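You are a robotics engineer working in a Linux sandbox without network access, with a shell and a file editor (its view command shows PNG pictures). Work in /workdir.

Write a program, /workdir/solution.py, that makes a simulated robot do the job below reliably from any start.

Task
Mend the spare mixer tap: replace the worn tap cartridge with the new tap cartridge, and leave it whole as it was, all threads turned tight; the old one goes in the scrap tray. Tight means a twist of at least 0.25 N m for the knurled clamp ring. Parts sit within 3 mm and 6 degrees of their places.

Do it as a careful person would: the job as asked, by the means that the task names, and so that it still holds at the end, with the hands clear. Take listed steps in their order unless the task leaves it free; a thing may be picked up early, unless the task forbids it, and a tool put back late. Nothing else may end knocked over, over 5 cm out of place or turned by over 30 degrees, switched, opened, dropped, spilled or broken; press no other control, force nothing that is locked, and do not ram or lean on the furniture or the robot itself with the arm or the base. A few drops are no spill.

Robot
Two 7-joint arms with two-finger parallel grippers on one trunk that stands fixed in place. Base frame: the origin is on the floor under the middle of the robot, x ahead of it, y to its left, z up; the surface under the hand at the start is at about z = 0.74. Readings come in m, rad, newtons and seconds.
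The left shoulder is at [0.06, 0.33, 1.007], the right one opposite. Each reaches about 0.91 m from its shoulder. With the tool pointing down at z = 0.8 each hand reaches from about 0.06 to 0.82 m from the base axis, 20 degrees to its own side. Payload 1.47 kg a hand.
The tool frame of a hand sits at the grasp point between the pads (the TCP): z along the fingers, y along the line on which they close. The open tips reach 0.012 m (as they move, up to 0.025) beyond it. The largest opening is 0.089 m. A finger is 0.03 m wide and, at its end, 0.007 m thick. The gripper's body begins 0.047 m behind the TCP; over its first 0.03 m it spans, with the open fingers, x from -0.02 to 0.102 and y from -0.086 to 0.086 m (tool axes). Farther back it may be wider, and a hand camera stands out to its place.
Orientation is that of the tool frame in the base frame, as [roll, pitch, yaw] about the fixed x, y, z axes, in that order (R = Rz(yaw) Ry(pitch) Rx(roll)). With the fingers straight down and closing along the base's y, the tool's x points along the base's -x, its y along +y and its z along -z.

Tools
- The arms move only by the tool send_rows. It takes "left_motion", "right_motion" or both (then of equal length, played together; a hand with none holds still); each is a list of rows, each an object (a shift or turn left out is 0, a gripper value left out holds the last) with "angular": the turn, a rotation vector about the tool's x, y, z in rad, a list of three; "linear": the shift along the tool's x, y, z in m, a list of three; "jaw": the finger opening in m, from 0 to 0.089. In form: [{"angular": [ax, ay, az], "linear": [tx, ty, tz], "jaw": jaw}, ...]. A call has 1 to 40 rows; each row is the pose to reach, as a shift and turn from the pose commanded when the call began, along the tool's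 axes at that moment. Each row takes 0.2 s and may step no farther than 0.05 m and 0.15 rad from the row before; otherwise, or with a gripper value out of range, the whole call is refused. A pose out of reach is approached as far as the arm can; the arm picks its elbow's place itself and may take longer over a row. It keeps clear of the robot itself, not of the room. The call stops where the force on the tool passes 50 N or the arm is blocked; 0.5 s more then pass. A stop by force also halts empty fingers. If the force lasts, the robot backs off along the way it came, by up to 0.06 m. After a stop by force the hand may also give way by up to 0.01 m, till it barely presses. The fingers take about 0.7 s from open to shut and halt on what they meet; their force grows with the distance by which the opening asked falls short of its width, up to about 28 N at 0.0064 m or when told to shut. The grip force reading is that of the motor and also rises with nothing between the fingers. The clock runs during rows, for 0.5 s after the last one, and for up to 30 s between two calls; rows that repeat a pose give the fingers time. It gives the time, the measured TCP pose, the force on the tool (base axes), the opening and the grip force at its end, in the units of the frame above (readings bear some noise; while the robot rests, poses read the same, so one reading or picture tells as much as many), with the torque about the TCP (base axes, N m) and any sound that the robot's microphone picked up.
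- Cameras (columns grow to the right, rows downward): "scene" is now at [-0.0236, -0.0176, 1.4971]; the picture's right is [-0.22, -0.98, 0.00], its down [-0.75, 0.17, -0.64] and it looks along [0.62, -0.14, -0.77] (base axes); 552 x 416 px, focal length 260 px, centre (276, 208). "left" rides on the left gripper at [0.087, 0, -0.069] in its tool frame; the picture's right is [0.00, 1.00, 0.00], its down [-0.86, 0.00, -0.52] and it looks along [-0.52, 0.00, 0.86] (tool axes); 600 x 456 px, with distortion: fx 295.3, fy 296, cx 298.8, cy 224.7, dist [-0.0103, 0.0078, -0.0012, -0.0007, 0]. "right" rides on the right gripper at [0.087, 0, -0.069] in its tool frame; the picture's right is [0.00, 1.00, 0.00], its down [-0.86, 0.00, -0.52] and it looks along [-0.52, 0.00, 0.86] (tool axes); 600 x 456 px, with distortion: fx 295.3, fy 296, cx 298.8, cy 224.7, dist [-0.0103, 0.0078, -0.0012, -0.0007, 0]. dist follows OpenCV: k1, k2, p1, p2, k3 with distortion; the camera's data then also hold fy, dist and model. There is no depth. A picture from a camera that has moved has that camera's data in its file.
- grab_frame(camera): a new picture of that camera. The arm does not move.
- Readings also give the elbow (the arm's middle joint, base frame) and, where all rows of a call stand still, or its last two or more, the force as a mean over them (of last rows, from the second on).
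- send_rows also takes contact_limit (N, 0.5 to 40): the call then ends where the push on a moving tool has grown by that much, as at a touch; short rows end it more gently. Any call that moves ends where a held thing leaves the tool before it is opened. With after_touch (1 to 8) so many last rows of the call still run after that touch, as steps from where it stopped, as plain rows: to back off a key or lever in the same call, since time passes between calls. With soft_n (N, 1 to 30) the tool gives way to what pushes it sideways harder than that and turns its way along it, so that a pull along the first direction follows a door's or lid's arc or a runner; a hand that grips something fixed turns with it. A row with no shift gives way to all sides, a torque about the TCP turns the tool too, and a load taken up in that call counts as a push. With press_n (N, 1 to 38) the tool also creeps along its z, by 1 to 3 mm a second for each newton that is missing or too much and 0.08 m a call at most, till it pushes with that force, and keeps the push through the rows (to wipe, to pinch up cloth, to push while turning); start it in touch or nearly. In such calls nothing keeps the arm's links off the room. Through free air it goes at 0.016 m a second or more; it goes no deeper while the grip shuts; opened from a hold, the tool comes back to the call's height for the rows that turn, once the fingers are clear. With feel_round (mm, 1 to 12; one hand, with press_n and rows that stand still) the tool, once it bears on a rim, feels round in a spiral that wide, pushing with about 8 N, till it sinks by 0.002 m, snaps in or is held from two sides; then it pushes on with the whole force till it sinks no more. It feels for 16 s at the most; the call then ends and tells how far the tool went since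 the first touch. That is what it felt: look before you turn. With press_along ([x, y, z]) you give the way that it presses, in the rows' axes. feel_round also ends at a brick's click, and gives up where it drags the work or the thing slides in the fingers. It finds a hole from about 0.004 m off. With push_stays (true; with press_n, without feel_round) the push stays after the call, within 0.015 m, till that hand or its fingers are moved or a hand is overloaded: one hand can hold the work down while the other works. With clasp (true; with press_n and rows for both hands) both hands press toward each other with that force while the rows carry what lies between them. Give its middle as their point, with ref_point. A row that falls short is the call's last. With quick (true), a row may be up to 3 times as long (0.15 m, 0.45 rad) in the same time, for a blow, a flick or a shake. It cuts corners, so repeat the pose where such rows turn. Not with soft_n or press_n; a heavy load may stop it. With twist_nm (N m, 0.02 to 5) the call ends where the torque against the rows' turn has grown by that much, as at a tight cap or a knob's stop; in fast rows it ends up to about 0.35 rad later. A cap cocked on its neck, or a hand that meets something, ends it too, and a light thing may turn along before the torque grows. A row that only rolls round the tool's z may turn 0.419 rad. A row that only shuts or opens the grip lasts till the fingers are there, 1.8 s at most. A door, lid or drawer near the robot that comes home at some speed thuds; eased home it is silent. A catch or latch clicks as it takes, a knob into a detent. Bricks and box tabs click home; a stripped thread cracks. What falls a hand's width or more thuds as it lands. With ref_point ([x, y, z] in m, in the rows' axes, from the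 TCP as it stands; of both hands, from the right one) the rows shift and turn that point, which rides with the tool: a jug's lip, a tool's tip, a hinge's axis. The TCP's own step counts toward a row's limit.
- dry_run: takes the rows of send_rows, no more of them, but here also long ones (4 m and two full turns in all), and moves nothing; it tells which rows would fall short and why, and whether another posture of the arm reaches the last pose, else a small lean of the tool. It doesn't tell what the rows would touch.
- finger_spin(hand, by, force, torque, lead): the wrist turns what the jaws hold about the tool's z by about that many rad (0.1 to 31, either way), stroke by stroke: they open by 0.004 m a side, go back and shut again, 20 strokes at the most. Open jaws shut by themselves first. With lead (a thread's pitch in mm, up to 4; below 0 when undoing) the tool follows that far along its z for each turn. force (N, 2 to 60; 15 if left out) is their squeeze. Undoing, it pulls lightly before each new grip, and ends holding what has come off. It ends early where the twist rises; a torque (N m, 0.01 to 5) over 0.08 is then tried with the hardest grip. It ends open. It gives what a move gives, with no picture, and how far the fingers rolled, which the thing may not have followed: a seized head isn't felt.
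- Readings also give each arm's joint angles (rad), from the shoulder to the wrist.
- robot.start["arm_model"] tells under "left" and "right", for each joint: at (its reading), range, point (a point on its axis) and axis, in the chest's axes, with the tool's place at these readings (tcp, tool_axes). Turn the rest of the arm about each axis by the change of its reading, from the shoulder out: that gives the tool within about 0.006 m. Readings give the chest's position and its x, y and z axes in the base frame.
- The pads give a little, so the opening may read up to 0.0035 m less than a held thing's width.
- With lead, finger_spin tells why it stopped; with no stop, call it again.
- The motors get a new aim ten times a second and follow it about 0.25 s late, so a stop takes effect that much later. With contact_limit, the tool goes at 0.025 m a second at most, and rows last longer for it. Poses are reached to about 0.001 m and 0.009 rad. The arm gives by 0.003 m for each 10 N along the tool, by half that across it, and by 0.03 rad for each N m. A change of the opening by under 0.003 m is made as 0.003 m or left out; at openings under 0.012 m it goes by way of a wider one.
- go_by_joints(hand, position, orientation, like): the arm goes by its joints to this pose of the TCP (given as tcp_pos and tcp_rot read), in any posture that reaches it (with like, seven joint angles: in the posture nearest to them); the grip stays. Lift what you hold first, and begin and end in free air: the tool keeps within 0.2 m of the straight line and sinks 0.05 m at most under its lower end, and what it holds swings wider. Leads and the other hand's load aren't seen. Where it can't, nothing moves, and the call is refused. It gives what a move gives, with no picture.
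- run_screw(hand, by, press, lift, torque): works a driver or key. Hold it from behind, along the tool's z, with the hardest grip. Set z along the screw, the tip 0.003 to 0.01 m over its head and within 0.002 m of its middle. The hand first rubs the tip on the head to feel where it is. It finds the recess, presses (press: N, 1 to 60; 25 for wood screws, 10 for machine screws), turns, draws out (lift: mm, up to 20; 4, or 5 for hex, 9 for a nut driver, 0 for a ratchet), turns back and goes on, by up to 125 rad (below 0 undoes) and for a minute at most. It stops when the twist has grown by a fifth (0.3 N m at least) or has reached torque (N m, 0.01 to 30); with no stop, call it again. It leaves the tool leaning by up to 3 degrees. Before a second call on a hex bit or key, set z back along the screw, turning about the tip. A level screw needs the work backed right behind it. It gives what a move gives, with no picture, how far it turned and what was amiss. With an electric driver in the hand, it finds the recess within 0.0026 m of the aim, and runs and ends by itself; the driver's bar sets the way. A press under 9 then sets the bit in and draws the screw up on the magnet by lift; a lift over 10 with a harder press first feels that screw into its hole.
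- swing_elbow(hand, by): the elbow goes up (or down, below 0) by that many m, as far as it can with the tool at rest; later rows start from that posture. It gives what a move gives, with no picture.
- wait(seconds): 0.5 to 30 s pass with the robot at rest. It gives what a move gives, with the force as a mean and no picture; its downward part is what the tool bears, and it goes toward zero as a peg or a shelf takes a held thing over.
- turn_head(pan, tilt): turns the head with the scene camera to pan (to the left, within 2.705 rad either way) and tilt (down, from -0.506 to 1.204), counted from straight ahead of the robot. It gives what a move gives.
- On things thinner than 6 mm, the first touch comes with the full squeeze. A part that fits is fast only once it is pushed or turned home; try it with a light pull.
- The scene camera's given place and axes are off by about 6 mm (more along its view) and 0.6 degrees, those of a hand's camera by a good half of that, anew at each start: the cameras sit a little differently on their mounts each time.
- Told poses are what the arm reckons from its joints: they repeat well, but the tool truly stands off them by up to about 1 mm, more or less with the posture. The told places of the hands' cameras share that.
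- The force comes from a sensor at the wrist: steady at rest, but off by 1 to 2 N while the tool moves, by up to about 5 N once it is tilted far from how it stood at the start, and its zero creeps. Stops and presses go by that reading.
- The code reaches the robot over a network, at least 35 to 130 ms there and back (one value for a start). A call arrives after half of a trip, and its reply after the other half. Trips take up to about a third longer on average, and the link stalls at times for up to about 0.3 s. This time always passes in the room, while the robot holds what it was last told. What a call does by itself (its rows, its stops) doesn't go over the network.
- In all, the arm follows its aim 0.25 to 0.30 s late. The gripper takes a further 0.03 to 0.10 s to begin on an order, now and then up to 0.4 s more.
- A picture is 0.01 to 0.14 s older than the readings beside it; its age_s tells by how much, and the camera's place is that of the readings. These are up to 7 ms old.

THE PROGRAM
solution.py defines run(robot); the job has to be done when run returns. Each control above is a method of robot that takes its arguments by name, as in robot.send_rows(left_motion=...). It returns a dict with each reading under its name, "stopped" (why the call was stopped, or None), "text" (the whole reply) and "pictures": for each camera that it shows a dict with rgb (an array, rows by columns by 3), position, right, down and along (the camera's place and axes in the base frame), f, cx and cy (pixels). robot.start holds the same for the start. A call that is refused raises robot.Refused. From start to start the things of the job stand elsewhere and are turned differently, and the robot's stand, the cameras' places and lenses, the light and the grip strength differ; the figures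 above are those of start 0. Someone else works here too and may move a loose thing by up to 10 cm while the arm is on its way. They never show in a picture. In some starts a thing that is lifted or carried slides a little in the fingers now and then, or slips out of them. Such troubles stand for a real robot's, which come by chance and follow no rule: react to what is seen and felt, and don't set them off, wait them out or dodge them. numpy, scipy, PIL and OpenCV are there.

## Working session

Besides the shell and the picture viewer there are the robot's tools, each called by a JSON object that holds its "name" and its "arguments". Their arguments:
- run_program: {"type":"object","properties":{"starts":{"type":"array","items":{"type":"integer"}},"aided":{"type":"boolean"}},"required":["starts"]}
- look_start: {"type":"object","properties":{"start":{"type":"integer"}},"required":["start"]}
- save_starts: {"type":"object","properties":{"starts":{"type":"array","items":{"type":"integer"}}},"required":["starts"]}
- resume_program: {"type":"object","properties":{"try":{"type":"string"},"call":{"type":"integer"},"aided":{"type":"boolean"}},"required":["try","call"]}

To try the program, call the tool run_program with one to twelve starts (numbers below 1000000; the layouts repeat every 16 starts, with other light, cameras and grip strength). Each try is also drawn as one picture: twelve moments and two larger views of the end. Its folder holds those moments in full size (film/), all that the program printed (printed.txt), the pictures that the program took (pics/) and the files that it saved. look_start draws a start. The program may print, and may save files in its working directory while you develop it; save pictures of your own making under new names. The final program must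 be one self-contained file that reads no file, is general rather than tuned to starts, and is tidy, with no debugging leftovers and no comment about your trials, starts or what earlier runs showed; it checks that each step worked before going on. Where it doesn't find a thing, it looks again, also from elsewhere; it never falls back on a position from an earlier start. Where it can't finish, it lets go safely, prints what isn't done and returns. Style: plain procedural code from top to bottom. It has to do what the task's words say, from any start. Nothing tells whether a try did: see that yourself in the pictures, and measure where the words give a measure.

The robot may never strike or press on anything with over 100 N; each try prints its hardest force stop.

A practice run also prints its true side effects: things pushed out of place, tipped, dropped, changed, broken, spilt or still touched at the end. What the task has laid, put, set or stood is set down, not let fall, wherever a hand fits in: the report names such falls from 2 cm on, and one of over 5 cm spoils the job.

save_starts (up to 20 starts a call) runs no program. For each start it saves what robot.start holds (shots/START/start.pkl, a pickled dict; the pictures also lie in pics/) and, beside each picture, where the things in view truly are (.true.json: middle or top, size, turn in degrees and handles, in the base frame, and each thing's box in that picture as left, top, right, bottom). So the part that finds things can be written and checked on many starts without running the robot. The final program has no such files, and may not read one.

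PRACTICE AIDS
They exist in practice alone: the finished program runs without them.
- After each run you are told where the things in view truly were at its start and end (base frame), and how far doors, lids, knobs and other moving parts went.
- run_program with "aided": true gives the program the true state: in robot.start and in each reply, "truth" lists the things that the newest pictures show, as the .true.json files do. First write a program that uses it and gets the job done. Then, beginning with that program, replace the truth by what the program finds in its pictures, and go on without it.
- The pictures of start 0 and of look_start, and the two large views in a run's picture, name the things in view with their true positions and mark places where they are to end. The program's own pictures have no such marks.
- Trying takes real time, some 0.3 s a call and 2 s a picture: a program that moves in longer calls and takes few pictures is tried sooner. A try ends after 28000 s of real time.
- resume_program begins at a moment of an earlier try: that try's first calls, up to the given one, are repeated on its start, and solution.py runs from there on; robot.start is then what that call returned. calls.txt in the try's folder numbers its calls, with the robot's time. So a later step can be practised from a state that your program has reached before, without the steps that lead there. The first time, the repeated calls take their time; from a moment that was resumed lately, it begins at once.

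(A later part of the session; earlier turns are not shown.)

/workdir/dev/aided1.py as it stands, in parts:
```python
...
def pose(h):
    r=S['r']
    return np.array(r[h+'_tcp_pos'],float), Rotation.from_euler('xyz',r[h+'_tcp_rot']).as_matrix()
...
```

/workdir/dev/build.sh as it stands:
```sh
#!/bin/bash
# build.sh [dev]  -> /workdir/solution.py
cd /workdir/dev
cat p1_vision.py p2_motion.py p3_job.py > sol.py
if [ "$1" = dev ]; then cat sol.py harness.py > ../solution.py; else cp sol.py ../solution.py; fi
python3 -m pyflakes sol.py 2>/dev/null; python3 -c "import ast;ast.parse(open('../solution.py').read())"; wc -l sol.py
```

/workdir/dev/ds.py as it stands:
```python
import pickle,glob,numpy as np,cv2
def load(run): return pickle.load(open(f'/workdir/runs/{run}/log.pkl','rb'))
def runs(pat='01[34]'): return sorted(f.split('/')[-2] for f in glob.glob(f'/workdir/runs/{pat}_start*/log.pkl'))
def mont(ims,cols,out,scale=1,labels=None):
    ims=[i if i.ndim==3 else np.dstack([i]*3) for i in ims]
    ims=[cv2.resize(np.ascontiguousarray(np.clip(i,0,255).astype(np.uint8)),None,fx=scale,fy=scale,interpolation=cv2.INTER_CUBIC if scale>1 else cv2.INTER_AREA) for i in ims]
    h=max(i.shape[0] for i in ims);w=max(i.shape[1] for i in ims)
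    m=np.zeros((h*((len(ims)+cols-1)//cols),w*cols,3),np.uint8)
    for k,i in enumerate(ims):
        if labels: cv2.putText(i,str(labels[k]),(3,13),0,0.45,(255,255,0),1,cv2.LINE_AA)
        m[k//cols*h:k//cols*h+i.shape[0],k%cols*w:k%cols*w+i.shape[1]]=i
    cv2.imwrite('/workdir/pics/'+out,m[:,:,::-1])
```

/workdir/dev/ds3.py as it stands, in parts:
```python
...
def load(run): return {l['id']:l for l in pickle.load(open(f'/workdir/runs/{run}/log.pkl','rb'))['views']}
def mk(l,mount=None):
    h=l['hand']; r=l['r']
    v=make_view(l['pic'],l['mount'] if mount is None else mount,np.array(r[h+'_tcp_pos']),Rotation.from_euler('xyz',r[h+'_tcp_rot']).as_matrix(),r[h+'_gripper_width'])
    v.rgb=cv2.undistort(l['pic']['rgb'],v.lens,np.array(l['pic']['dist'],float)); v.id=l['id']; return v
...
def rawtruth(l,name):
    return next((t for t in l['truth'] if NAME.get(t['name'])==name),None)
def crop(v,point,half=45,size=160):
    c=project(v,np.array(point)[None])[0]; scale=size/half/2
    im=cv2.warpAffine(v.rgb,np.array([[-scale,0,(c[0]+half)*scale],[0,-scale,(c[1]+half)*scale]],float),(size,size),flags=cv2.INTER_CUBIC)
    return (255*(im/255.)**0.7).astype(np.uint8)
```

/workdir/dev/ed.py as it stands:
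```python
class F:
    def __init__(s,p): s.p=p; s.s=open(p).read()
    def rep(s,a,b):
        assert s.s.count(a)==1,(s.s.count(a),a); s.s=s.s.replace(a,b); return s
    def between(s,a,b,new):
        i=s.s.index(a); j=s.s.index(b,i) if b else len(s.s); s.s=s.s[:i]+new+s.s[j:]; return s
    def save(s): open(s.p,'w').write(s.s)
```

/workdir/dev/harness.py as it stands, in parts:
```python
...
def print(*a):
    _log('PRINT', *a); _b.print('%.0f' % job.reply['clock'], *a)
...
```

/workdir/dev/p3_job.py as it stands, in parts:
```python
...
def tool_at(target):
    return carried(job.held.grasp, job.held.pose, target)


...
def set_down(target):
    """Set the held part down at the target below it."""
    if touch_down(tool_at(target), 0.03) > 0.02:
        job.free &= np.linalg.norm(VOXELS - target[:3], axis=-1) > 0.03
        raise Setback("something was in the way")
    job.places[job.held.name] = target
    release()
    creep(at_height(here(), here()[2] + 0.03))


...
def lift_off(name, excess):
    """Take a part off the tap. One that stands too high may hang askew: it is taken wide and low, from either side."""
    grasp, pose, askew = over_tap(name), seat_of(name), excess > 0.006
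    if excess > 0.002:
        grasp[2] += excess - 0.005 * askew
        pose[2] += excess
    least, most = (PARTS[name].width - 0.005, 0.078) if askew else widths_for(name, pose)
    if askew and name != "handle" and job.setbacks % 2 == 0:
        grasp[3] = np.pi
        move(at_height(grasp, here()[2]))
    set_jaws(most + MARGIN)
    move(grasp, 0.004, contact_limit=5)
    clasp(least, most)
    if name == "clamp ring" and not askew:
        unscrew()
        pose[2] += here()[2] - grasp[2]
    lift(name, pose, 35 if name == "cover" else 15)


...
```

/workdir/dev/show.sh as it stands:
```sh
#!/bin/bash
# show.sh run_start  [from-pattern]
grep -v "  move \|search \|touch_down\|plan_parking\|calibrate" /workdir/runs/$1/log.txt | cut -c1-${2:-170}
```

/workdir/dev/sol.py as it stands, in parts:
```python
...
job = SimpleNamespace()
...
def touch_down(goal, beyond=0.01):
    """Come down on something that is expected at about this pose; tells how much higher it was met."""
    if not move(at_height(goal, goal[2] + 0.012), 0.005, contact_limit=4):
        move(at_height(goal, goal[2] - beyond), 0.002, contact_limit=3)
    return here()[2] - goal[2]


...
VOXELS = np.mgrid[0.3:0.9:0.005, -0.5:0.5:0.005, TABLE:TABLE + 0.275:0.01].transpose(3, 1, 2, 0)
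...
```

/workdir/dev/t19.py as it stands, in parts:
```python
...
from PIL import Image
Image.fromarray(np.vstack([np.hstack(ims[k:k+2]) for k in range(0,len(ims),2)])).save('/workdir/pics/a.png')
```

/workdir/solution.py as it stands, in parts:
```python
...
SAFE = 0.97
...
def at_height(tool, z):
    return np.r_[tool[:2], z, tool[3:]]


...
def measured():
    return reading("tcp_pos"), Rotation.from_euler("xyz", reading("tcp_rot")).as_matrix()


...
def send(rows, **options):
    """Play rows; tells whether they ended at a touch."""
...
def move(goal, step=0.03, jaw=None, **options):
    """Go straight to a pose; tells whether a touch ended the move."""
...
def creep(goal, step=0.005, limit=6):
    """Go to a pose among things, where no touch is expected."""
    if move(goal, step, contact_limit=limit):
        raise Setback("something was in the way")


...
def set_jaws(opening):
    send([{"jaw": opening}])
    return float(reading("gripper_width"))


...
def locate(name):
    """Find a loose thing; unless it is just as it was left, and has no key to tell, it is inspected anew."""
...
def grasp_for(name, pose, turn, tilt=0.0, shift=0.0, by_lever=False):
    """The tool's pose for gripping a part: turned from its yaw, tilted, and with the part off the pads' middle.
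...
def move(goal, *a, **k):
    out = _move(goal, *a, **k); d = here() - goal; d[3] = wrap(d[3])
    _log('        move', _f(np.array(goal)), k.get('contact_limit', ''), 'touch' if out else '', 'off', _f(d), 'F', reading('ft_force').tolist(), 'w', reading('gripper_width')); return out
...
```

```bash
cd /workdir/dev; head -40 /workdir/runs/021_start29/log.txt | cut -c1-200; ls /workdir/runs/021_start29/film
```

```text
203 #1         move [540.9 33.6 960.0 -90 0]   off [-0.6 0.1 0.1 0 0] F [0.0, 0.3, 0.6] w 0.0
205 #2         move [600.8 -29.6 960.0 -90 0]   off [1.0 -1.0 -0.5 0 0] F [0.1, 0.2, 0.5] w 0.03
207 #4         move [600.8 -29.6 910.7 -90 0] 4 touch off [0.4 -0.0 31.4 0 0] F [0.1, 0.1, 1.5] w 0.03
207 #4   touch_down [600.8 -29.6 898.7 -90 0] -> 0.0434  
208 #5         move [601.2 -29.6 945.0 -90 0]   off [-0.4 0.2 0.5 0 0] F [-0.1, 0.3, 0.6] w 0.03
208 #5  feel_top cover -> 0.0434  
211 #6         move [600.8 -29.6 945.5 180 0]   off [-0.0 -0.0 -0.5 -0 0] F [0.0, 0.2, 0.6] w 0.03
215 #8         move [600.8 -29.6 909.3 180 0] 5  off [0.1 -0.6 -0.5 0 0] F [-0.1, 0.4, 0.4] w 0.0887
219 #10         move [600.9 -30.2 944.0 -180 0] 35  off [-0.4 0.1 0.5 0 0] F [-0.2, 0.5, 0.0] w 0.0481
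219 #10  lift cover [600.8 -29.6 878.4 270 0] 35 -> None offset [-0.1 -0.6 30.6] 
219 #10  plan_parking cover [600.9 -30.2 909.0 -180 0] [600.8 -30.2 878.4 270 0] -> [500.0 75.4 740.0 270 0]  
222 #11         move [500.1 75.5 938.6 -180 0]   off [1.1 -0.3 -0.8 -0 0] F [-0.2, -0.1, 0.3] w 0.0481
229 #13         move [500.1 75.5 782.6 -180 0] 4 touch off [-0.3 0.7 18.0 0 0] F [-0.1, 0.3, 0.1] w 0.0481
229 #13  touch_down [500.1 75.5 770.6 -180 0] 0.0300 -> 0.0300  
229 #13 PRINT take off cover: something was in the way
229 #13 plan_parking cover [600.9 -30.2 909.0 -180 0] [600.8 -30.2 878.4 270 0] -> [410.0 -134.6 740.0 270 0]  
232 #14         move [499.8 76.2 938.6 -180 0]   off [0.0 0.1 -0.3 -0 0] F [-0.1, 0.2, -0.2] w 0.0481
234 #15         move [410.1 -134.5 938.6 -180 0]   off [-0.6 -0.3 1.3 -0 0] F [-0.2, 0.3, 0.3] w 0.0481
241 #17         move [410.1 -134.5 782.6 -180 0] 4 touch off [0.2 0.3 17.6 -0 0] F [0.0, 0.2, 0.2] w 0.0481
241 #17 touch_down [410.1 -134.5 770.6 -180 0] 0.0300 -> 0.0296  
241 #17 PRINT take off cover: something was in the way
241 #17 plan_parking cover [600.9 -30.2 909.0 -180 0] [600.8 -30.2 878.4 270 0] -> [410.0 75.4 740.0 270 0]  
244 #18         move [410.3 -134.2 938.6 -180 0]   off [0.2 -0.1 0.3 0 0] F [-0.1, 0.2, 0.0] w 0.0481
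246 #19         move [410.1 75.5 938.6 -180 0]   off [-0.5 -0.1 0.8 -0 0] F [0.3, 0.1, 0.5] w 0.0481
254 #21         move [410.1 75.5 782.6 -180 0] 4 touch off [-0.2 -0.3 16.7 0 -0] F [0.1, 0.2, 0.4] w 0.0481
254 #21 touch_down [410.1 75.5 770.6 -180 0] 0.0300 -> 0.0287  
254 #21 PRINT take off cover: something was in the way
254 #21 plan_parking cover [600.9 -30.2 909.0 -180 0] [600.8 -30.2 878.4 270 0] -> [365.0 -29.6 740.0 270 0]  
257 #22         move [409.9 75.2 938.6 -180 -0]   off [-0.7 -0.1 0.4 -0 0] F [-0.1, 0.4, 0.2] w 0.0481
258 #23         move [365.1 -29.5 938.6 -180 0]   off [0.4 0.0 -1.0 0 0] F [0.1, 0.3, 0.1] w 0.0481
266 #25         move [365.1 -29.5 782.6 -180 0] 4 touch off [-0.1 -0.5 15.9 0 0] F [0.0, 0.5, 0.3] w 0.0481
266 #25 touch_down [365.1 -29.5 770.6 -180 0] 0.0300 -> 0.0279  
266 #25 PRINT take off cover: something was in the way
266 #25 plan_parking cover [600.9 -30.2 909.0 -180 0] [600.8 -30.2 878.4 270 0] -> [440.0 -224.6 740.0 270 0]  
269 #26         move [365.0 -30.0 938.6 -180 0]   off [-0.5 0.0 0.3 -0 0] F [-0.1, 0.3, 0.0] w 0.0481
271 #27         move [440.1 -224.5 938.6 -180 0]   off [1.3 0.8 -1.1 0 0] F [0.0, 0.5, 0.5] w 0.0481
278 #29         move [440.1 -224.5 782.6 -180 0] 4 touch off [0.7 0.3 14.8 0 0] F [0.2, 0.5, 0.4] w 0.0477
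278 #29 touch_down [440.1 -224.5 770.6 -180 0] 0.0300 -> 0.0268  
278 #29 PRINT take off cover: something was in the way
278 #29 plan_parking cover [600.9 -30.2 909.0 -180 0] [600.8 -30.2 878.4 270 0] -> [410.0 180.4 740.0 270 0]  
00_0s.png
01_32s.png
02_50s.png
03_64s.png
04_85s.png
05_107s.png
06_132s.png
07_157s.png
08_194s.png
09_216s.png
10_257s.png
11_293s.png
```

View /workdir/runs/021_start29/film.png

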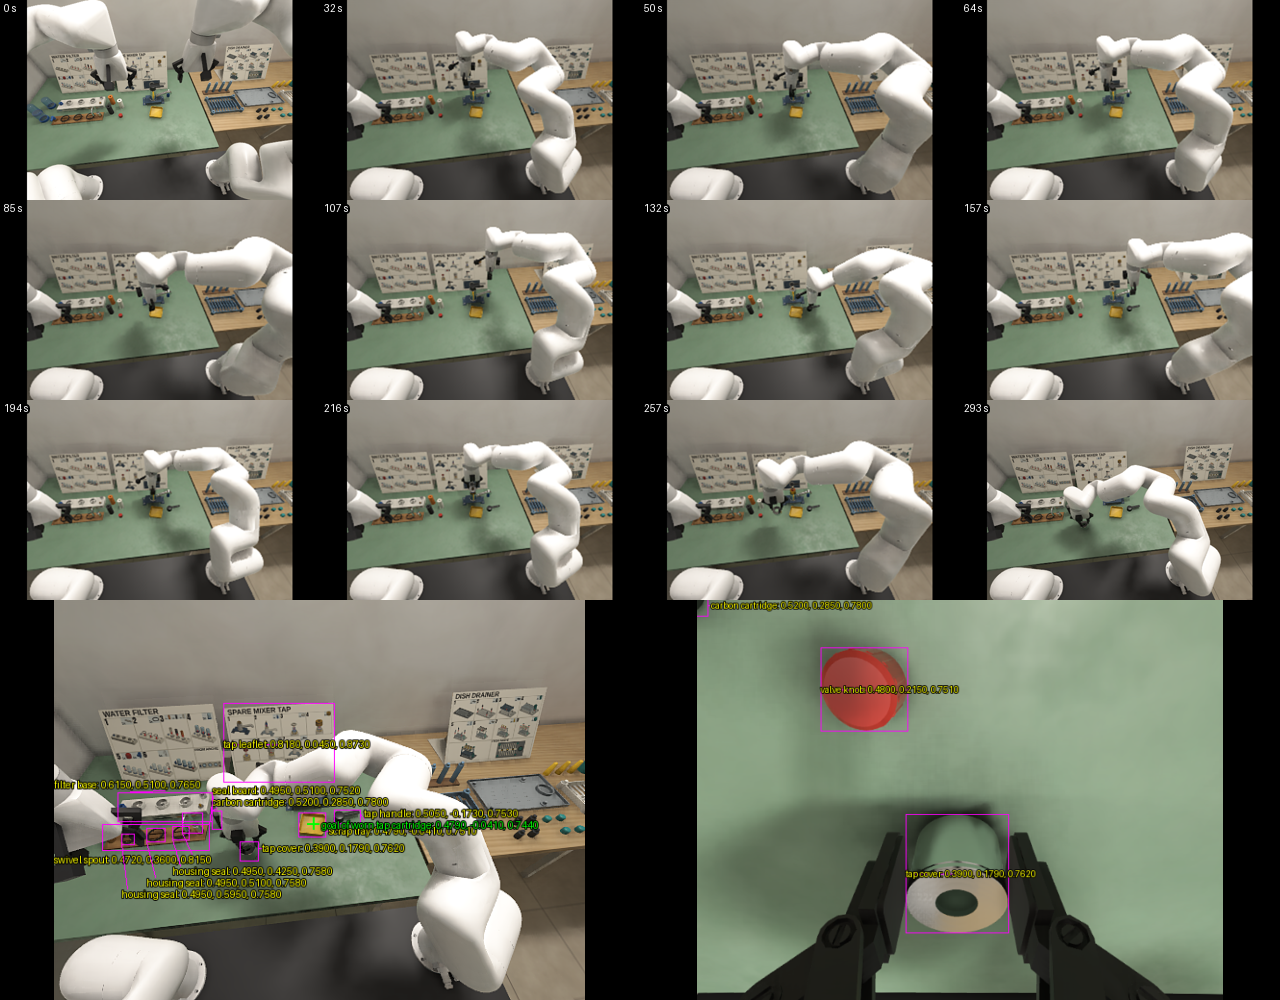

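```bash
cd /workdir/dev; cat > edit4.py <<'E'
from ed import F
F('p3_job.py').rep('''    """Set the held part down at the target below it."""
    if touch_down(tool_at(target), 0.03) > 0.02:
        job.free &= np.linalg.norm(VOXELS - target[:3], axis=-1) > 0.03
''','''    """Set the held part down at the target below it. An early touch means an obstacle, or that the part hangs low."""
    if touch_down(tool_at(target), 0.06) > 0.02:
        job.free &= np.linalg.norm(VOXELS - target[:3], axis=-1) > 0.03
        job.held.pose[2] -= 0.015
''').rep('''        pose[2] += excess
''','''        pose[2] += excess - 0.02 * askew
''').save()
E
python3 edit4.py; ./build.sh dev; python3 mkresume.py 016_start29 25 "persist(take_off, 'cover'); persist(take_off, 'stop ring'); persist(put_on, 'stop ring'); persist(put_on, 'cover')"
```

```text
1166 sol.py
call 90
```

{"name": "resume_program", "arguments": {"try": "016_start29", "call": 103, "aided": true}}

```text
start 29: the program ran to its end; ended at 468 s after 116 calls; force stops 0; side effects: none; picture: runs/022_start29/film.png
truly, at the start (base frame, m): new tap cartridge middle [0.636, -0.154, 0.777], turned 93.0 degrees; tap handle middle [0.6, -0.06, 0.887], turned -90.0 degrees; tap cover middle [0.6, -0.03, 0.854], turned -90.0 degrees; tap scrap top [0.479, -0.041, 0.744], turned -14.0 degrees; valve knob middle [0.48, 0.215, 0.751], turned -90.0 degrees; sediment cartridge middle [0.565, 0.215, 0.78], turned -90.0 degrees; swivel spout middle [0.472, 0.36, 0.815], turned -90.0 degrees; carbon cartridge middle [0.52, 0.285, 0.78], turned -90.0 degrees; scrap tray middle [0.479, -0.041, 0.751], turned -14.0 degrees
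truly, at the end (base frame, m): new tap cartridge middle [0.636, -0.154, 0.777], turned 93.0 degrees; heat stop ring middle [0.6, -0.031, 0.866], turned -91.0 degrees; tap handle middle [0.505, -0.173, 0.753], turned -82.0 degrees; tap cover middle [0.6, -0.03, 0.854], turned -68.0 degrees; worn tap cartridge middle [0.598, -0.03, 0.856], turned -90.0 degrees; tap scrap top [0.479, -0.041, 0.744], turned -14.0 degrees; scrap tray middle [0.479, -0.041, 0.751], turned -14.0 degrees; tap leaflet middle [0.818, 0.045, 0.873], turned -91.0 degrees; sediment cartridge middle [0.565, 0.215, 0.78], turned -90.0 degrees; valve knob middle [0.48, 0.215, 0.751], turned -90.0 degrees; mineral cartridge middle [0.61, 0.285, 0.78], turned -90.0 degrees; carbon cartridge middle [0.52, 0.285, 0.78], turned -90.0 degrees; swivel spout middle [0.472, 0.36, 0.815], turned -90.0 degrees; housing seal middle [0.495, 0.425, 0.758], turned -90.0 degrees; housing seal middle [0.495, 0.51, 0.758], turned -90.0 degrees; seal board middle [0.495, 0.51, 0.752], turned -90.0 degrees
```

```bash
cd /workdir/dev; ./build.sh dev; python3 mkresume.py 017_start4 15 "job.places.pop('handle', None); persist(locate, 'handle'); persist(measure_axis); persist(put_on, 'handle')"; python3 - <<'E'
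from ds3 import *
L=load('017_start4'); print(L[15]['places'])
E
```

```text
1166 sol.py
call 54
{'tap': array([ 0.60158032, -0.08036305,  0.74      ,  4.71893388,  0.        ]), 'tray': array([ 0.49872696, -0.04159562,  0.74      ,  5.35280136,  0.        ]), 'new cartridge': array([0.37455535, 0.0217227 , 0.74      , 3.8802762 , 0.        ])}
```

{"name": "resume_program", "arguments": {"try": "017_start4", "call": 54, "aided": true}}

```text
start 4: the program ran to its end; ended at 4543 s after 767 calls; force stops 0; side effects: none; picture: runs/023_start4/film.png
truly, at the start (base frame, m): new tap cartridge middle [0.372, 0.021, 0.777], turned -44.0 degrees; tap handle middle [0.6, -0.11, 0.887], turned -90.0 degrees; tap cover middle [0.6, -0.08, 0.854], turned -90.0 degrees; tap scrap top [0.496, -0.042, 0.744], turned -54.0 degrees; swivel spout middle [0.472, 0.31, 0.815], turned -90.0 degrees; carbon cartridge middle [0.52, 0.235, 0.78], turned -90.0 degrees; valve knob middle [0.48, 0.165, 0.751], turned -90.0 degrees; sediment cartridge middle [0.565, 0.165, 0.78], turned -90.0 degrees; scrap tray middle [0.496, -0.042, 0.751], turned -54.0 degrees; mineral cartridge middle [0.61, 0.235, 0.78], turned -90.0 degrees; housing seal middle [0.495, 0.375, 0.758], turned -90.0 degrees
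truly, at the end (base frame, m): new tap cartridge middle [0.372, 0.021, 0.777], turned -44.0 degrees; heat stop ring middle [0.6, -0.08, 0.866], turned -90.0 degrees; tap handle middle [0.543, -0.056, 0.769], turned 78.0 degrees; tap cover middle [0.6, -0.08, 0.854], turned -90.0 degrees; worn tap cartridge middle [0.598, -0.08, 0.856], turned -90.0 degrees; tap scrap top [0.491, -0.029, 0.744], turned -51.0 degrees; tap leaflet middle [0.795, -0.135, 0.873], turned -83.0 degrees; scrap tray middle [0.491, -0.029, 0.751], turned -51.0 degrees; sediment cartridge middle [0.565, 0.165, 0.78], turned -90.0 degrees; swivel spout middle [0.472, 0.31, 0.815], turned -90.0 degrees; valve knob middle [0.48, 0.165, 0.751], turned -90.0 degrees; mineral cartridge middle [0.61, 0.235, 0.78], turned -90.0 degrees; carbon cartridge middle [0.52, 0.235, 0.78], turned -90.0 degrees; housing seal middle [0.495, 0.375, 0.758], turned -90.0 degrees; housing seal middle [0.495, 0.46, 0.758], turned -90.0 degrees; seal board middle [0.495, 0.46, 0.752], turned -90.0 degrees
900 put on handle: it is no longer where it was
1490 put on handle: the handle is nowhere to be seen
2596 put on handle: something was in the way
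3194 put on handle: the handle is nowhere to be seen
3941 put on handle: it is no longer where it was
4543 put on handle: the handle is nowhere to be seen
Traceback (most recent call last):
  File "solution.py", line 1238, in run
    try: _run(_Proxy(robot))
         ~~~~^^^^^^^^^^^^^^^
  File "solution.py", line 1250, in _job
    job.places.pop('handle', None); persist(locate, 'handle'); persist(measure_axis); persist(put_on, 'handle')
                                                                                      ~~~~~~~^^^^^^^^^^^^^^^^^^
  File "solution.py", line 1137, in persist
    raise Setback(title)
<run_path>.Setback: put on handle
```

```bash
cd /workdir/dev; ./show.sh 023_start4 170 | head -50; OMP_NUM_THREADS=1 python3 - <<'E'
from ds3 import *
from PIL import Image
L=load('023_start4'); ims=[]
ids=[i for i in L if rawtruth(L[i],'handle')][:200]
sel=[i for i in ids if np.linalg.norm(np.array(L[i]['r'][L[i]['hand']+'_tcp_pos'][:2])-[0.545,-0.055])<0.05][:8]
for i in sel:
    t=rawtruth(L[i],'handle'); im=crop(mk(L[i]),t['centre'],70,300); cv2.putText(im,str(i),(5,20),0,0.7,(255,255,0),2); ims.append(im); print(i,t['centre'],t['tilt'],t['yaw'])
while len(ims)<8: ims.append(0*ims[0])
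Image.fromarray(np.vstack([np.hstack(ims[:4]),np.hstack(ims[4:8])])).save('/workdir/pics/a.png')
E
```

```text
253 #23  inspect handle [510.3 225.2 760.0 448 90] -> None  (13.3s)
554 #70  inspect handle [531.7 -94.2 762.7 426 0] -> None  (29.9s)
593 #76  inspect handle [566.9 277.5 740.0 451 0] -> None  (10.5s)
612 #82  inspect handle [524.6 268.6 764.5 452 180] -> None  (12.9s)
632 #88  inspect handle [558.3 224.5 764.5 348 180] -> None  (12.1s)
654 #94  inspect handle [596.7 -53.3 787.2 265 180] -> None  (30.3s)
692 #100  inspect handle [604.4 -91.0 787.2 272 180] -> None  (29.2s)
729 #106  inspect handle [540.4 -54.9 762.7 428 0] -> [543.5 -83.7 762.7 434 0]  (33.5s)
729 #106 locate handle -> None [543.5 -83.7 762.7 434 0]ERR [-5.5 -28.7 29.7 -2 122] (461.2s)
859 #132   inspect handle [541.9 -73.0 762.7 430 0] -> [543.3 -84.5 762.7 433 0]  (31.6s)
859 #132  locate handle -> None [543.3 -84.5 762.7 433 0]ERR [-5.7 -29.5 29.7 -3 122] (88.6s)
859 #132  plan_grasp handle [601.3 -80.3 874.0 270 0] -> (right, (3.1416, 0, -0.0000, True), park)  
900 #135 PRINT put on handle: it is no longer where it was
978 #150   inspect handle [541.8 -73.4 762.7 430 0] -> None  (33.0s)
1037 #158   inspect handle [510.9 226.5 760.0 448 90] -> None  (13.2s)
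1374 #211   inspect handle [555.8 265.0 764.5 448 180] -> None  (11.5s)
1393 #217   inspect handle [557.4 224.4 764.5 347 180] -> None  (12.9s)
1414 #223   inspect handle [524.1 268.4 764.5 451 180] -> None  (12.5s)
1436 #229   inspect handle [596.7 -54.3 787.2 277 180] -> None  (29.9s)
1475 #235   inspect handle [596.4 277.7 760.0 453 270] -> None  (4.4s)
1490 #241   inspect handle [598.1 -101.0 762.7 267 0] -> None  (29.5s)
1490 #241 PRINT put on handle: the handle is nowhere to be seen
1904 #301   inspect handle [522.1 238.1 740.0 447 0] -> None  (14.5s)
1964 #312   inspect handle [541.9 -72.4 762.7 287 0] -> [542.8 -84.1 762.7 433 0]  (32.9s)
1964 #312  locate handle -> None [542.8 -84.1 762.7 433 0]ERR [-6.2 -29.1 29.7 -3 122] (330.4s)
2004 #320   inspect tray [495.0 -32.7 740.0 308 0] -> [496.3 -33.0 740.0 308 0]  (2.3s)
2004 #320  locate tray -> None [496.3 -33.0 740.0 308 0]ERR [3.3 -0.0 0.0 0 0] (2.8s)
2004 #320  plan_grasp handle [601.3 -80.3 874.0 270 0] -> (right, (3.1416, -0.3500, -0.0000, True), drag)  
2004 #320   plan_drag handle -> ([542.8 -84.1 809.0 330 0], [-0.025, -0.0433, 0.0])  
2024 #326    press {'press_n': 4} [0.518, -0.1284, 0.7929] [0.0, 0.1, 0.0]
2029 #326  drag handle -> None  
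2086 #338   inspect handle [539.6 -75.5 744.0 465 0] -> None  (32.9s)
2474 #397   inspect handle [524.1 268.4 764.5 452 180] -> None  (13.0s)
2494 #403   inspect handle [526.0 227.9 764.5 285 180] -> None  (11.5s)
2513 #409   inspect handle [555.0 264.5 764.5 448 180] -> None  (12.0s)
2533 #415   inspect handle [557.9 224.0 764.5 347 180] -> None  (11.6s)
2554 #421   inspect handle [506.5 -94.3 744.0 489 0] -> [520.0 -92.1 760.0 468 90]  (29.4s)
2554 #421  locate handle -> None [520.0 -92.1 760.0 468 90]ERR [-2.0 -31.1 26.0 -1 90] (382.5s)
2554 #421  plan_grasp handle [601.3 -80.3 874.0 270 0] -> (right, (3.1416, 0, -0.0000, True), tip over)  
2592 #425  recheck handle -> None v168 [518.8 -93.4 760.0 468 90]ERR [-3.2 -32.4 26.0 -1 90] 
2596 #427 PRINT put on handle: something was in the way
3011 #493   inspect handle [522.5 237.9 740.0 448 0] -> None  (13.8s)
3034 #499   inspect handle [532.9 -80.7 744.0 454 0] -> None  (32.7s)
3073 #505   inspect handle [555.3 264.4 764.5 448 180] -> None  (11.7s)
3093 #511   inspect handle [557.6 224.5 764.5 347 180] -> None  (11.0s)
3111 #517   inspect handle [524.3 268.6 764.5 452 180] -> None  (12.4s)
3134 #523   inspect handle [589.2 -118.7 787.2 272 180] -> None  (30.3s)
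3172 #529   inspect handle [645.5 6.4 760.0 605 90] -> None  (13.8s)
3194 #535   inspect handle [592.9 -54.8 762.7 267 0] -> None  (26.7s)
3194 #535 PRINT put on handle: the handle is nowhere to be seen
24 [0.549, -0.055, 0.77] 122 76.0
25 [0.549, -0.055, 0.77] 122 76.0
26 [0.549, -0.055, 0.77] 122 76.0
42 [0.549, -0.055, 0.77] 122 76.0
43 [0.549, -0.055, 0.77] 122 76.0
44 [0.549, -0.055, 0.77] 122 76.0
49 [0.549, -0.055, 0.77] 122 76.0
50 [0.549, -0.055, 0.77] 122 76.0
```

View /workdir/pics/a.png

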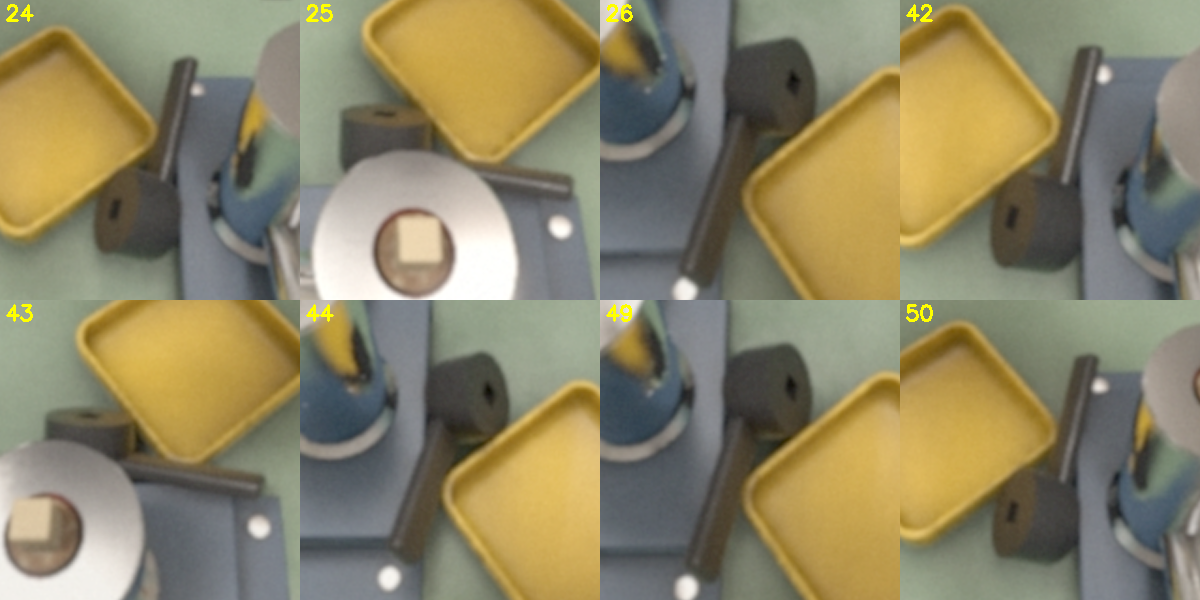

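```bash
cd /workdir/dev; python3 - <<'E'
from ds3 import *
L=load('019_start10'); print([(i,l['call'],l['hand'][0]) for i,l in L.items() if 195<l['call']<230])
E
./build.sh dev; cat >> ../solution.py <<'E'

def _lay():
    for attempt in range(3):
        locate('handle'); pose = job.places['handle']
        if abs(np.cos(pose[4])) < 0.4: return
        grasp = grasp_for('handle', pose, np.pi, 0, 0, True)
        move(at_height(grasp, SAFE), jaw=0.03); creep(grasp); set_jaws(0)
        move(at_height(grasp, 0.90)); move(np.array([0.42, -0.22, 0.90, np.pi, 0]))
        send([{"angular": [-a, 0, 0]} for a in np.linspace(0.1, 1.35, 13)])
        down = measured()[1].T @ [0, 0, -1]
        send([{"linear": (down * d).tolist()} for d in np.linspace(0.005, 0.125, 25)], contact_limit=3)
        send([{"linear": (-down * 0.006).tolist()}])
        set_jaws(0.022); send([{"linear": [0, 0, -d]} for d in np.linspace(0.004, 0.05, 12)])
        send([{"linear": (-down * d).tolist()} for d in np.linspace(0.01, 0.12, 6)])
        send([{"angular": [a, 0, 0]} for a in np.linspace(0.1, 1.35, 13)])
        job.lost_at = np.array([0.42, -0.22]); job.places.pop('handle')
E
python3 mkresume.py 019_start10 43 "_lay(); pick('handle', seat_of('handle')); park(); locate('handle')"
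```

```text
[(43, 206, 'r'), (44, 209, 'r'), (45, 211, 'r'), (46, 214, 'r'), (47, 217, 'r')]
1166 sol.py
call 206
```

{"name": "resume_program", "arguments": {"try": "019_start10", "call": 206, "aided": true}}

```text
start 10: the program ran to its end; ended at 671 s after 28 calls; force stops 0; side effects: none; picture: runs/024_start10/film.png
truly, at the start (base frame, m): new tap cartridge middle [0.595, 0.105, 0.777], turned 148.0 degrees; tap handle middle [0.6, -0.11, 0.887], turned -90.0 degrees; tap cover middle [0.6, -0.08, 0.854], turned -90.0 degrees; tap scrap top [0.495, -0.255, 0.744], turned -90.0 degrees; scrap tray middle [0.495, -0.255, 0.751], turned -90.0 degrees; swivel spout middle [0.472, 0.31, 0.815], turned -90.0 degrees; carbon cartridge middle [0.52, 0.235, 0.78], turned -90.0 degrees; valve knob middle [0.48, 0.165, 0.751], turned -90.0 degrees; sediment cartridge middle [0.565, 0.165, 0.78], turned -90.0 degrees; mineral cartridge middle [0.61, 0.235, 0.78], turned -90.0 degrees
truly, at the end (base frame, m): new tap cartridge middle [0.595, 0.105, 0.777], turned 148.0 degrees; tap handle middle [0.424, -0.273, 0.753], turned 92.0 degrees; tap cover middle [0.6, -0.08, 0.854], turned -90.0 degrees; tap scrap top [0.499, -0.245, 0.744], turned -92.0 degrees; scrap tray middle [0.499, -0.245, 0.751], turned -92.0 degrees; swivel spout middle [0.472, 0.31, 0.815], turned -90.0 degrees; plate tier middle [0.49, -0.608, 0.761], turned -90.0 degrees; housing seal middle [0.495, 0.375, 0.758], turned -90.0 degrees; tap leaflet middle [0.827, -0.158, 0.873], turned -94.0 degrees; housing seal middle [0.495, 0.46, 0.758], turned -90.0 degrees; valve knob middle [0.48, 0.165, 0.751], turned -90.0 degrees; carbon cartridge middle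 [0.52, 0.235, 0.78], turned -90.0 degrees; seal board middle [0.495, 0.46, 0.752], turned -90.0 degrees; sediment cartridge middle [0.565, 0.165, 0.78], turned -90.0 degrees; housing seal middle [0.495, 0.545, 0.758], turned -90.0 degrees
Traceback (most recent call last):
  File "solution.py", line 1238, in run
    try: _run(_Proxy(robot))
         ~~~~^^^^^^^^^^^^^^^
  File "solution.py", line 1266, in _job
    _lay(); pick('handle', seat_of('handle')); park(); locate('handle')
    ~~~~^^
  File "solution.py", line 1247, in _lay
    move(at_height(grasp, SAFE), jaw=0.03); creep(grasp); set_jaws(0)
                                            ~~~~~^^^^^^^
  File "solution.py", line 464, in creep
    raise Setback("something was in the way")
<run_path>.Setback: something was in the way
```

```bash
cd /workdir/dev; ./show.sh 024_start10 170 | head -70
```

```text
580 #2 locate handle -> None [502.0 -126.1 740.0 450 0]ERR [1.4 1.9 0.0 -1 0] (2.6s)
642 #24  inspect handle [426.4 -301.7 764.5 451 180] -> [426.7 -302.0 764.5 453 180]  (14.5s)
642 #24 locate handle -> None [426.7 -302.0 764.5 453 180]ERR [2.7 -29.0 24.5 1 180] (27.0s)
671 #28 Traceback (most recent call last):
  File "solution.py", line 1238, in run
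    try: _run(_Proxy(robot))
         ~~~~^^^^^^^^^^^^^^^
  File "solution.py", line 1266, in _job
    _lay(); pick('handle', seat_of('handle')); park(); locate('handle')
    ~~~~^^
  File "solution.py", line 1247, in _lay
    move(at_height(grasp, SAFE), jaw=0.03); creep(grasp); set_jaws(0)
                                            ~~~~~^^^^^^^
  File "solution.py", line 464, in creep
    raise Setback("something was in the way")
<run_path>.Setback: something was in the way
```

```bash
cd /workdir/dev; sed -i 's/np.linspace(0.1, 1.35, 13)/np.linspace(0.1, 1.15 - 0.1 * attempt, 13)/g; s/0.42, -0.22/0.42, -0.10/g; s/np.linspace(0.005, 0.125, 25)/np.linspace(0.005, 0.15, 30)/' ../solution.py; grep -n "0.42, -0.1\|1.15" ../solution.py | cut -c1-120
```

```text
1248:        move(at_height(grasp, 0.90)); move(np.array([0.42, -0.10, 0.90, np.pi, 0]))
1249:        send([{"angular": [-a, 0, 0]} for a in np.linspace(0.1, 1.15 - 0.1 * attempt, 13)])
1255:        send([{"angular": [a, 0, 0]} for a in np.linspace(0.1, 1.15 - 0.1 * attempt, 13)])
1256:        job.lost_at = np.array([0.42, -0.10]); job.places.pop('handle')
```

{"name": "resume_program", "arguments": {"try": "019_start10", "call": 206, "aided": true}}

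```text
start 10: the program ran to its end; ended at 845 s after 87 calls; force stops 0; side effects: none; picture: runs/025_start10/film.png
truly, at the start (base frame, m): new tap cartridge middle [0.595, 0.105, 0.777], turned 148.0 degrees; tap handle middle [0.6, -0.11, 0.887], turned -90.0 degrees; tap cover middle [0.6, -0.08, 0.854], turned -90.0 degrees; tap scrap top [0.495, -0.255, 0.744], turned -90.0 degrees; scrap tray middle [0.495, -0.255, 0.751], turned -90.0 degrees; swivel spout middle [0.472, 0.31, 0.815], turned -90.0 degrees; carbon cartridge middle [0.52, 0.235, 0.78], turned -90.0 degrees; valve knob middle [0.48, 0.165, 0.751], turned -90.0 degrees; sediment cartridge middle [0.565, 0.165, 0.78], turned -90.0 degrees; mineral cartridge middle [0.61, 0.235, 0.78], turned -90.0 degrees
truly, at the end (base frame, m): new tap cartridge middle [0.595, 0.105, 0.777], turned 148.0 degrees; heat stop ring middle [0.6, -0.08, 0.866], turned -90.0 degrees; tap handle middle [0.465, -0.072, 0.753], turned 15.0 degrees; tap cover middle [0.6, -0.08, 0.854], turned -90.0 degrees; worn tap cartridge middle [0.598, -0.08, 0.856], turned -90.0 degrees; tap scrap top [0.496, -0.247, 0.744], turned -92.0 degrees; scrap tray middle [0.496, -0.247, 0.751], turned -92.0 degrees; valve knob middle [0.48, 0.165, 0.751], turned -90.0 degrees; sediment cartridge middle [0.565, 0.165, 0.78], turned -90.0 degrees; swivel spout middle [0.472, 0.31, 0.815], turned -90.0 degrees; carbon cartridge middle [0.52, 0.235, 0.78], turned -90.0 degrees; mineral cartridge middle [0.61, 0.235, 0.78], turned -90.0 degrees; housing seal middle [0.495, 0.375, 0.758], turned -90.0 degrees; tap leaflet middle [0.827, -0.158, 0.873], turned -94.0 degrees; housing seal middle [0.495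, 0.46, 0.758], turned -90.0 degrees; seal board middle [0.495, 0.46, 0.752], turned -90.0 degrees
```

```bash
cd /workdir/dev; ./show.sh 025_start10 170 | head -70
```

```text
580 #2 locate handle -> None [501.9 -126.5 740.0 450 0]ERR [1.4 1.5 0.0 -1 0] (2.7s)
644 #24  inspect handle [369.9 -132.9 740.0 362 0] -> [370.6 -134.3 740.0 361 0]  (12.4s)
644 #24 locate handle -> None [370.6 -134.3 740.0 361 0]ERR [1.6 0.8 0.0 -1 0] (26.8s)
717 #46  inspect handle [383.8 -154.1 740.0 389 0] -> [384.4 -155.3 740.0 388 0]  (12.9s)
717 #46 locate handle -> None [384.4 -155.3 740.0 388 0]ERR [0.7 1.3 0.0 -1 0] (26.0s)
790 #68  inspect handle [375.6 -139.8 740.0 376 0] -> [376.2 -141.2 740.0 375 0]  (11.6s)
790 #68 locate handle -> None [376.2 -141.2 740.0 375 0]ERR [1.1 1.1 0.0 -1 0] (24.0s)
790 #68 plan_grasp handle [600.8 -78.8 874.0 270 0] -> (right, (3.1416, 0, -0.0000, False), place)  
813 #72 recheck handle -> None v14 [378.7 -140.6 740.0 375 0]ERR [3.5 1.7 0.0 -1 0] 
822 #77 lift handle [379.3 -140.0 740.0 375 0] -> None offset [ 1.1 -0.3 28.7] 
844 #87 locate handle -> None [437.2 -78.0 740.0 376 0]ERR [1.2 1.8 0.0 1 0] (2.1s)
```

```bash
cd /workdir/dev; sed -i 's/1.15 - 0.1 \* attempt/(1.25, 1.30, 1.22)[attempt]/g' ../solution.py; sed -i "s/        if abs(np.cos(pose\[4\])) < 0.4: return/        if abs(np.cos(pose[4])) < 0.4: return\n        if pose[4]: pick('handle', seat_of('handle')); park(); locate('handle'); pose = job.places['handle']/" ../solution.py; sed -n 1241,1260p ../solution.py | cut -c1-140
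```

```text
def _lay():
    for attempt in range(3):
        locate('handle'); pose = job.places['handle']
        if abs(np.cos(pose[4])) < 0.4: return
        if pose[4]: pick('handle', seat_of('handle')); park(); locate('handle'); pose = job.places['handle']
        grasp = grasp_for('handle', pose, np.pi, 0, 0, True)
        move(at_height(grasp, SAFE), jaw=0.03); creep(grasp); set_jaws(0)
        move(at_height(grasp, 0.90)); move(np.array([0.42, -0.10, 0.90, np.pi, 0]))
        send([{"angular": [-a, 0, 0]} for a in np.linspace(0.1, (1.25, 1.30, 1.22)[attempt], 13)])
        down = measured()[1].T @ [0, 0, -1]
        send([{"linear": (down * d).tolist()} for d in np.linspace(0.005, 0.15, 30)], contact_limit=3)
        send([{"linear": (-down * 0.006).tolist()}])
        set_jaws(0.022); send([{"linear": [0, 0, -d]} for d in np.linspace(0.004, 0.05, 12)])
        send([{"linear": (-down * d).tolist()} for d in np.linspace(0.01, 0.12, 6)])
        send([{"angular": [a, 0, 0]} for a in np.linspace(0.1, (1.25, 1.30, 1.22)[attempt], 13)])
        job.lost_at = np.array([0.42, -0.10]); job.places.pop('handle')

for _n in ('hand_over', 'inspect', 'throw_out', 'tip_over', 'drag', 'plan_drag'): _wrap(_n)
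def _job(robot):
```

{"name": "resume_program", "arguments": {"try": "019_start10", "call": 206, "aided": true}}

```text
start 10: the program ran to its end; ended at 1332 s after 260 calls; force stops 0; side effects: none; picture: runs/026_start10/film.png
truly, at the start (base frame, m): new tap cartridge middle [0.595, 0.105, 0.777], turned 148.0 degrees; tap handle middle [0.6, -0.11, 0.887], turned -90.0 degrees; tap cover middle [0.6, -0.08, 0.854], turned -90.0 degrees; tap scrap top [0.495, -0.255, 0.744], turned -90.0 degrees; scrap tray middle [0.495, -0.255, 0.751], turned -90.0 degrees; swivel spout middle [0.472, 0.31, 0.815], turned -90.0 degrees; carbon cartridge middle [0.52, 0.235, 0.78], turned -90.0 degrees; valve knob middle [0.48, 0.165, 0.751], turned -90.0 degrees; sediment cartridge middle [0.565, 0.165, 0.78], turned -90.0 degrees; mineral cartridge middle [0.61, 0.235, 0.78], turned -90.0 degrees
truly, at the end (base frame, m): tap handle middle [0.504, -0.05, 0.753], turned 84.0 degrees; tap cover middle [0.6, -0.08, 0.854], turned -90.0 degrees; worn tap cartridge middle [0.598, -0.08, 0.856], turned -90.0 degrees; tap scrap top [0.5, -0.248, 0.744], turned -93.0 degrees; valve knob middle [0.48, 0.165, 0.751], turned -90.0 degrees; sediment cartridge middle [0.565, 0.165, 0.78], turned -90.0 degrees; scrap tray middle [0.5, -0.248, 0.751], turned -93.0 degrees; carbon cartridge middle [0.52, 0.235, 0.78], turned -90.0 degrees; tap leaflet middle [0.827, -0.158, 0.873], turned -94.0 degrees
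Traceback (most recent call last):
  File "solution.py", line 1238, in run
    try: _run(_Proxy(robot))
         ~~~~^^^^^^^^^^^^^^^
  File "solution.py", line 1267, in _job
    _lay(); pick('handle', seat_of('handle')); park(); locate('handle')
            ~~~~^^^^^^^^^^^^^^^^^^^^^^^^^^^^^
  File "solution.py", line 969, in pick
    raise Setback("no grip takes it to its place")
<run_path>.Setback: no grip takes it to its place
```

```bash
cd /workdir/dev; ./show.sh 026_start10 170 | head -70
```

```text
580 #2 locate handle -> None [501.9 -126.3 740.0 450 0]ERR [1.4 1.7 0.0 -1 0] (2.4s)
640 #24  inspect handle [381.4 -152.9 740.0 386 0] -> [381.5 -154.2 740.0 385 0]  (11.6s)
640 #24 locate handle -> None [381.5 -154.2 740.0 385 0]ERR [1.5 0.9 0.0 -1 0] (22.7s)
707 #46  inspect handle [438.1 -184.7 764.5 424 180] -> [438.3 -184.7 764.5 425 180]  (8.7s)
707 #46 locate handle -> None [438.3 -184.7 764.5 425 180]ERR [-11.7 -25.7 24.5 -0 180] (17.1s)
737 #52 locate handle -> None [437.9 -185.1 764.5 423 180]ERR [-12.1 -26.1 24.5 -2 180] (10.3s)
737 #52 plan_grasp handle [600.8 -78.8 874.0 270 0] -> (left, (0, 0, 0.0000, True), park)  
759 #58 recheck handle -> None v12 [437.9 -185.1 764.5 423 180]ERR [-12.1 -26.1 24.5 -2 180] 
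767 #62 lift handle [437.9 -185.1 764.5 423 180] -> None offset [50.1 -0.6  2.6] 
818 #82  inspect handle [485.1 -35.1 764.5 421 180] -> [485.8 -34.8 764.5 423 180]  (8.6s)
818 #82 locate handle -> None [485.8 -34.8 764.5 423 180]ERR [-12.2 -25.8 24.5 0 180] (16.5s)
818 #82 plan_grasp handle [600.8 -78.8 874.0 270 0] -> (left, (0, 0, 0.0000, False), hand over)  
841 #87 recheck handle -> None v18 [485.8 -34.8 764.5 423 180]ERR [-12.2 -25.8 24.5 0 180] 
849 #91 lift handle [485.8 -34.8 764.5 423 180] -> None offset [-0.1  0.3 14.3] 
894 #105 hand_over -> None  
928 #121  inspect handle [484.6 -77.9 740.0 451 0] -> [485.6 -78.9 740.0 449 0]  (9.7s)
928 #121 locate handle -> None [485.6 -78.9 740.0 449 0]ERR [0.6 1.1 0.0 -1 0] (11.4s)
928 #121 plan_grasp handle [600.8 -78.8 874.0 270 0] -> (right, (3.1416, 0, -0.0000, False), place)  
951 #126 recheck handle -> None v23 [485.7 -76.1 740.0 450 0]ERR [0.7 3.9 0.0 -0 0] 
959 #131 lift handle [486.7 -74.8 740.0 450 0] -> None offset [ 1.1  0.6 29.2] 
980 #141 locate handle -> None [501.6 -126.9 740.0 449 0]ERR [1.1 1.1 0.0 -2 0] (1.8s)
1000 #149    >> stopped in row 14 (right hand): the held thing left the tool; the commanded pose is now the measured one
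1035 #162  inspect handle [428.3 -223.6 740.0 450 0] -> [429.3 -225.1 740.0 447 0]  (12.1s)
1035 #162 locate handle -> None [429.3 -225.1 740.0 447 0]ERR [1.4 0.8 0.0 -1 0] (22.5s)
1035 #162 plan_grasp handle [600.8 -78.8 874.0 270 0] -> (left, (0, 0, 0.0000, True), park)  
1068 #168 recheck handle -> None v30 [429.3 -225.1 740.0 447 0]ERR [1.4 0.8 0.0 -1 0] 
1076 #172 lift handle [429.3 -225.1 740.0 447 0] -> None offset [50.5  0.2 41.7] 
1114 #189  inspect handle [500.4 -78.5 740.0 448 0] -> [501.4 -79.2 740.0 446 0]  (16.1s)
1114 #189 locate handle -> None [501.4 -79.2 740.0 446 0]ERR [1.9 0.7 0.0 -1 0] (18.0s)
1114 #189 plan_grasp handle [600.8 -78.8 874.0 270 0] -> (left, (0, 0, 0.0000, True), park)  
1149 #195 recheck handle -> None v35 [501.4 -79.2 740.0 446 0]ERR [1.9 0.7 0.0 -1 0] 
1157 #199 lift handle [501.4 -79.2 740.0 446 0] -> None offset [49.4  0.4 42.3] 
1193 #216  inspect handle [500.8 -77.4 740.0 447 0] -> [501.8 -79.3 740.0 446 0]  (16.4s)
1193 #216 locate handle -> None [501.8 -79.3 740.0 446 0]ERR [0.9 0.6 0.0 -0 0] (18.6s)
1193 #216 plan_grasp handle [600.8 -78.8 874.0 270 0] -> (left, (0, 0, 0.0000, True), park)  
1229 #222 recheck handle -> None v40 [501.8 -79.3 740.0 446 0]ERR [0.9 0.6 0.0 -0 0] 
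1237 #226 lift handle [501.8 -79.3 740.0 446 0] -> None offset [50.2 -0.2 42.7] 
1273 #243  inspect handle [500.8 -78.6 740.0 446 0] -> [501.5 -79.9 740.0 444 0]  (15.2s)
1273 #243 locate handle -> None [501.5 -79.9 740.0 444 0]ERR [1.1 1.0 0.0 -1 0] (17.1s)
1273 #243 plan_grasp handle [600.8 -78.8 874.0 270 0] -> (left, (0, 0, 0.0000, True), park)  
1307 #249 recheck handle -> None v45 [501.5 -79.9 740.0 444 0]ERR [1.1 1.0 0.0 -1 0] 
1315 #253 lift handle [501.5 -79.9 740.0 444 0] -> None offset [49.9 -0.3 42.4] 
1332 #260 Traceback (most recent call last):
  File "solution.py", line 1238, in run
    try: _run(_Proxy(robot))
         ~~~~^^^^^^^^^^^^^^^
  File "solution.py", line 1267, in _job
    _lay(); pick('handle', seat_of('handle')); park(); locate('handle')
            ~~~~^^^^^^^^^^^^^^^^^^^^^^^^^^^^^
  File "solution.py", line 969, in pick
    raise Setback("no grip takes it to its place")
<run_path>.Setback: no grip takes it to its place
```

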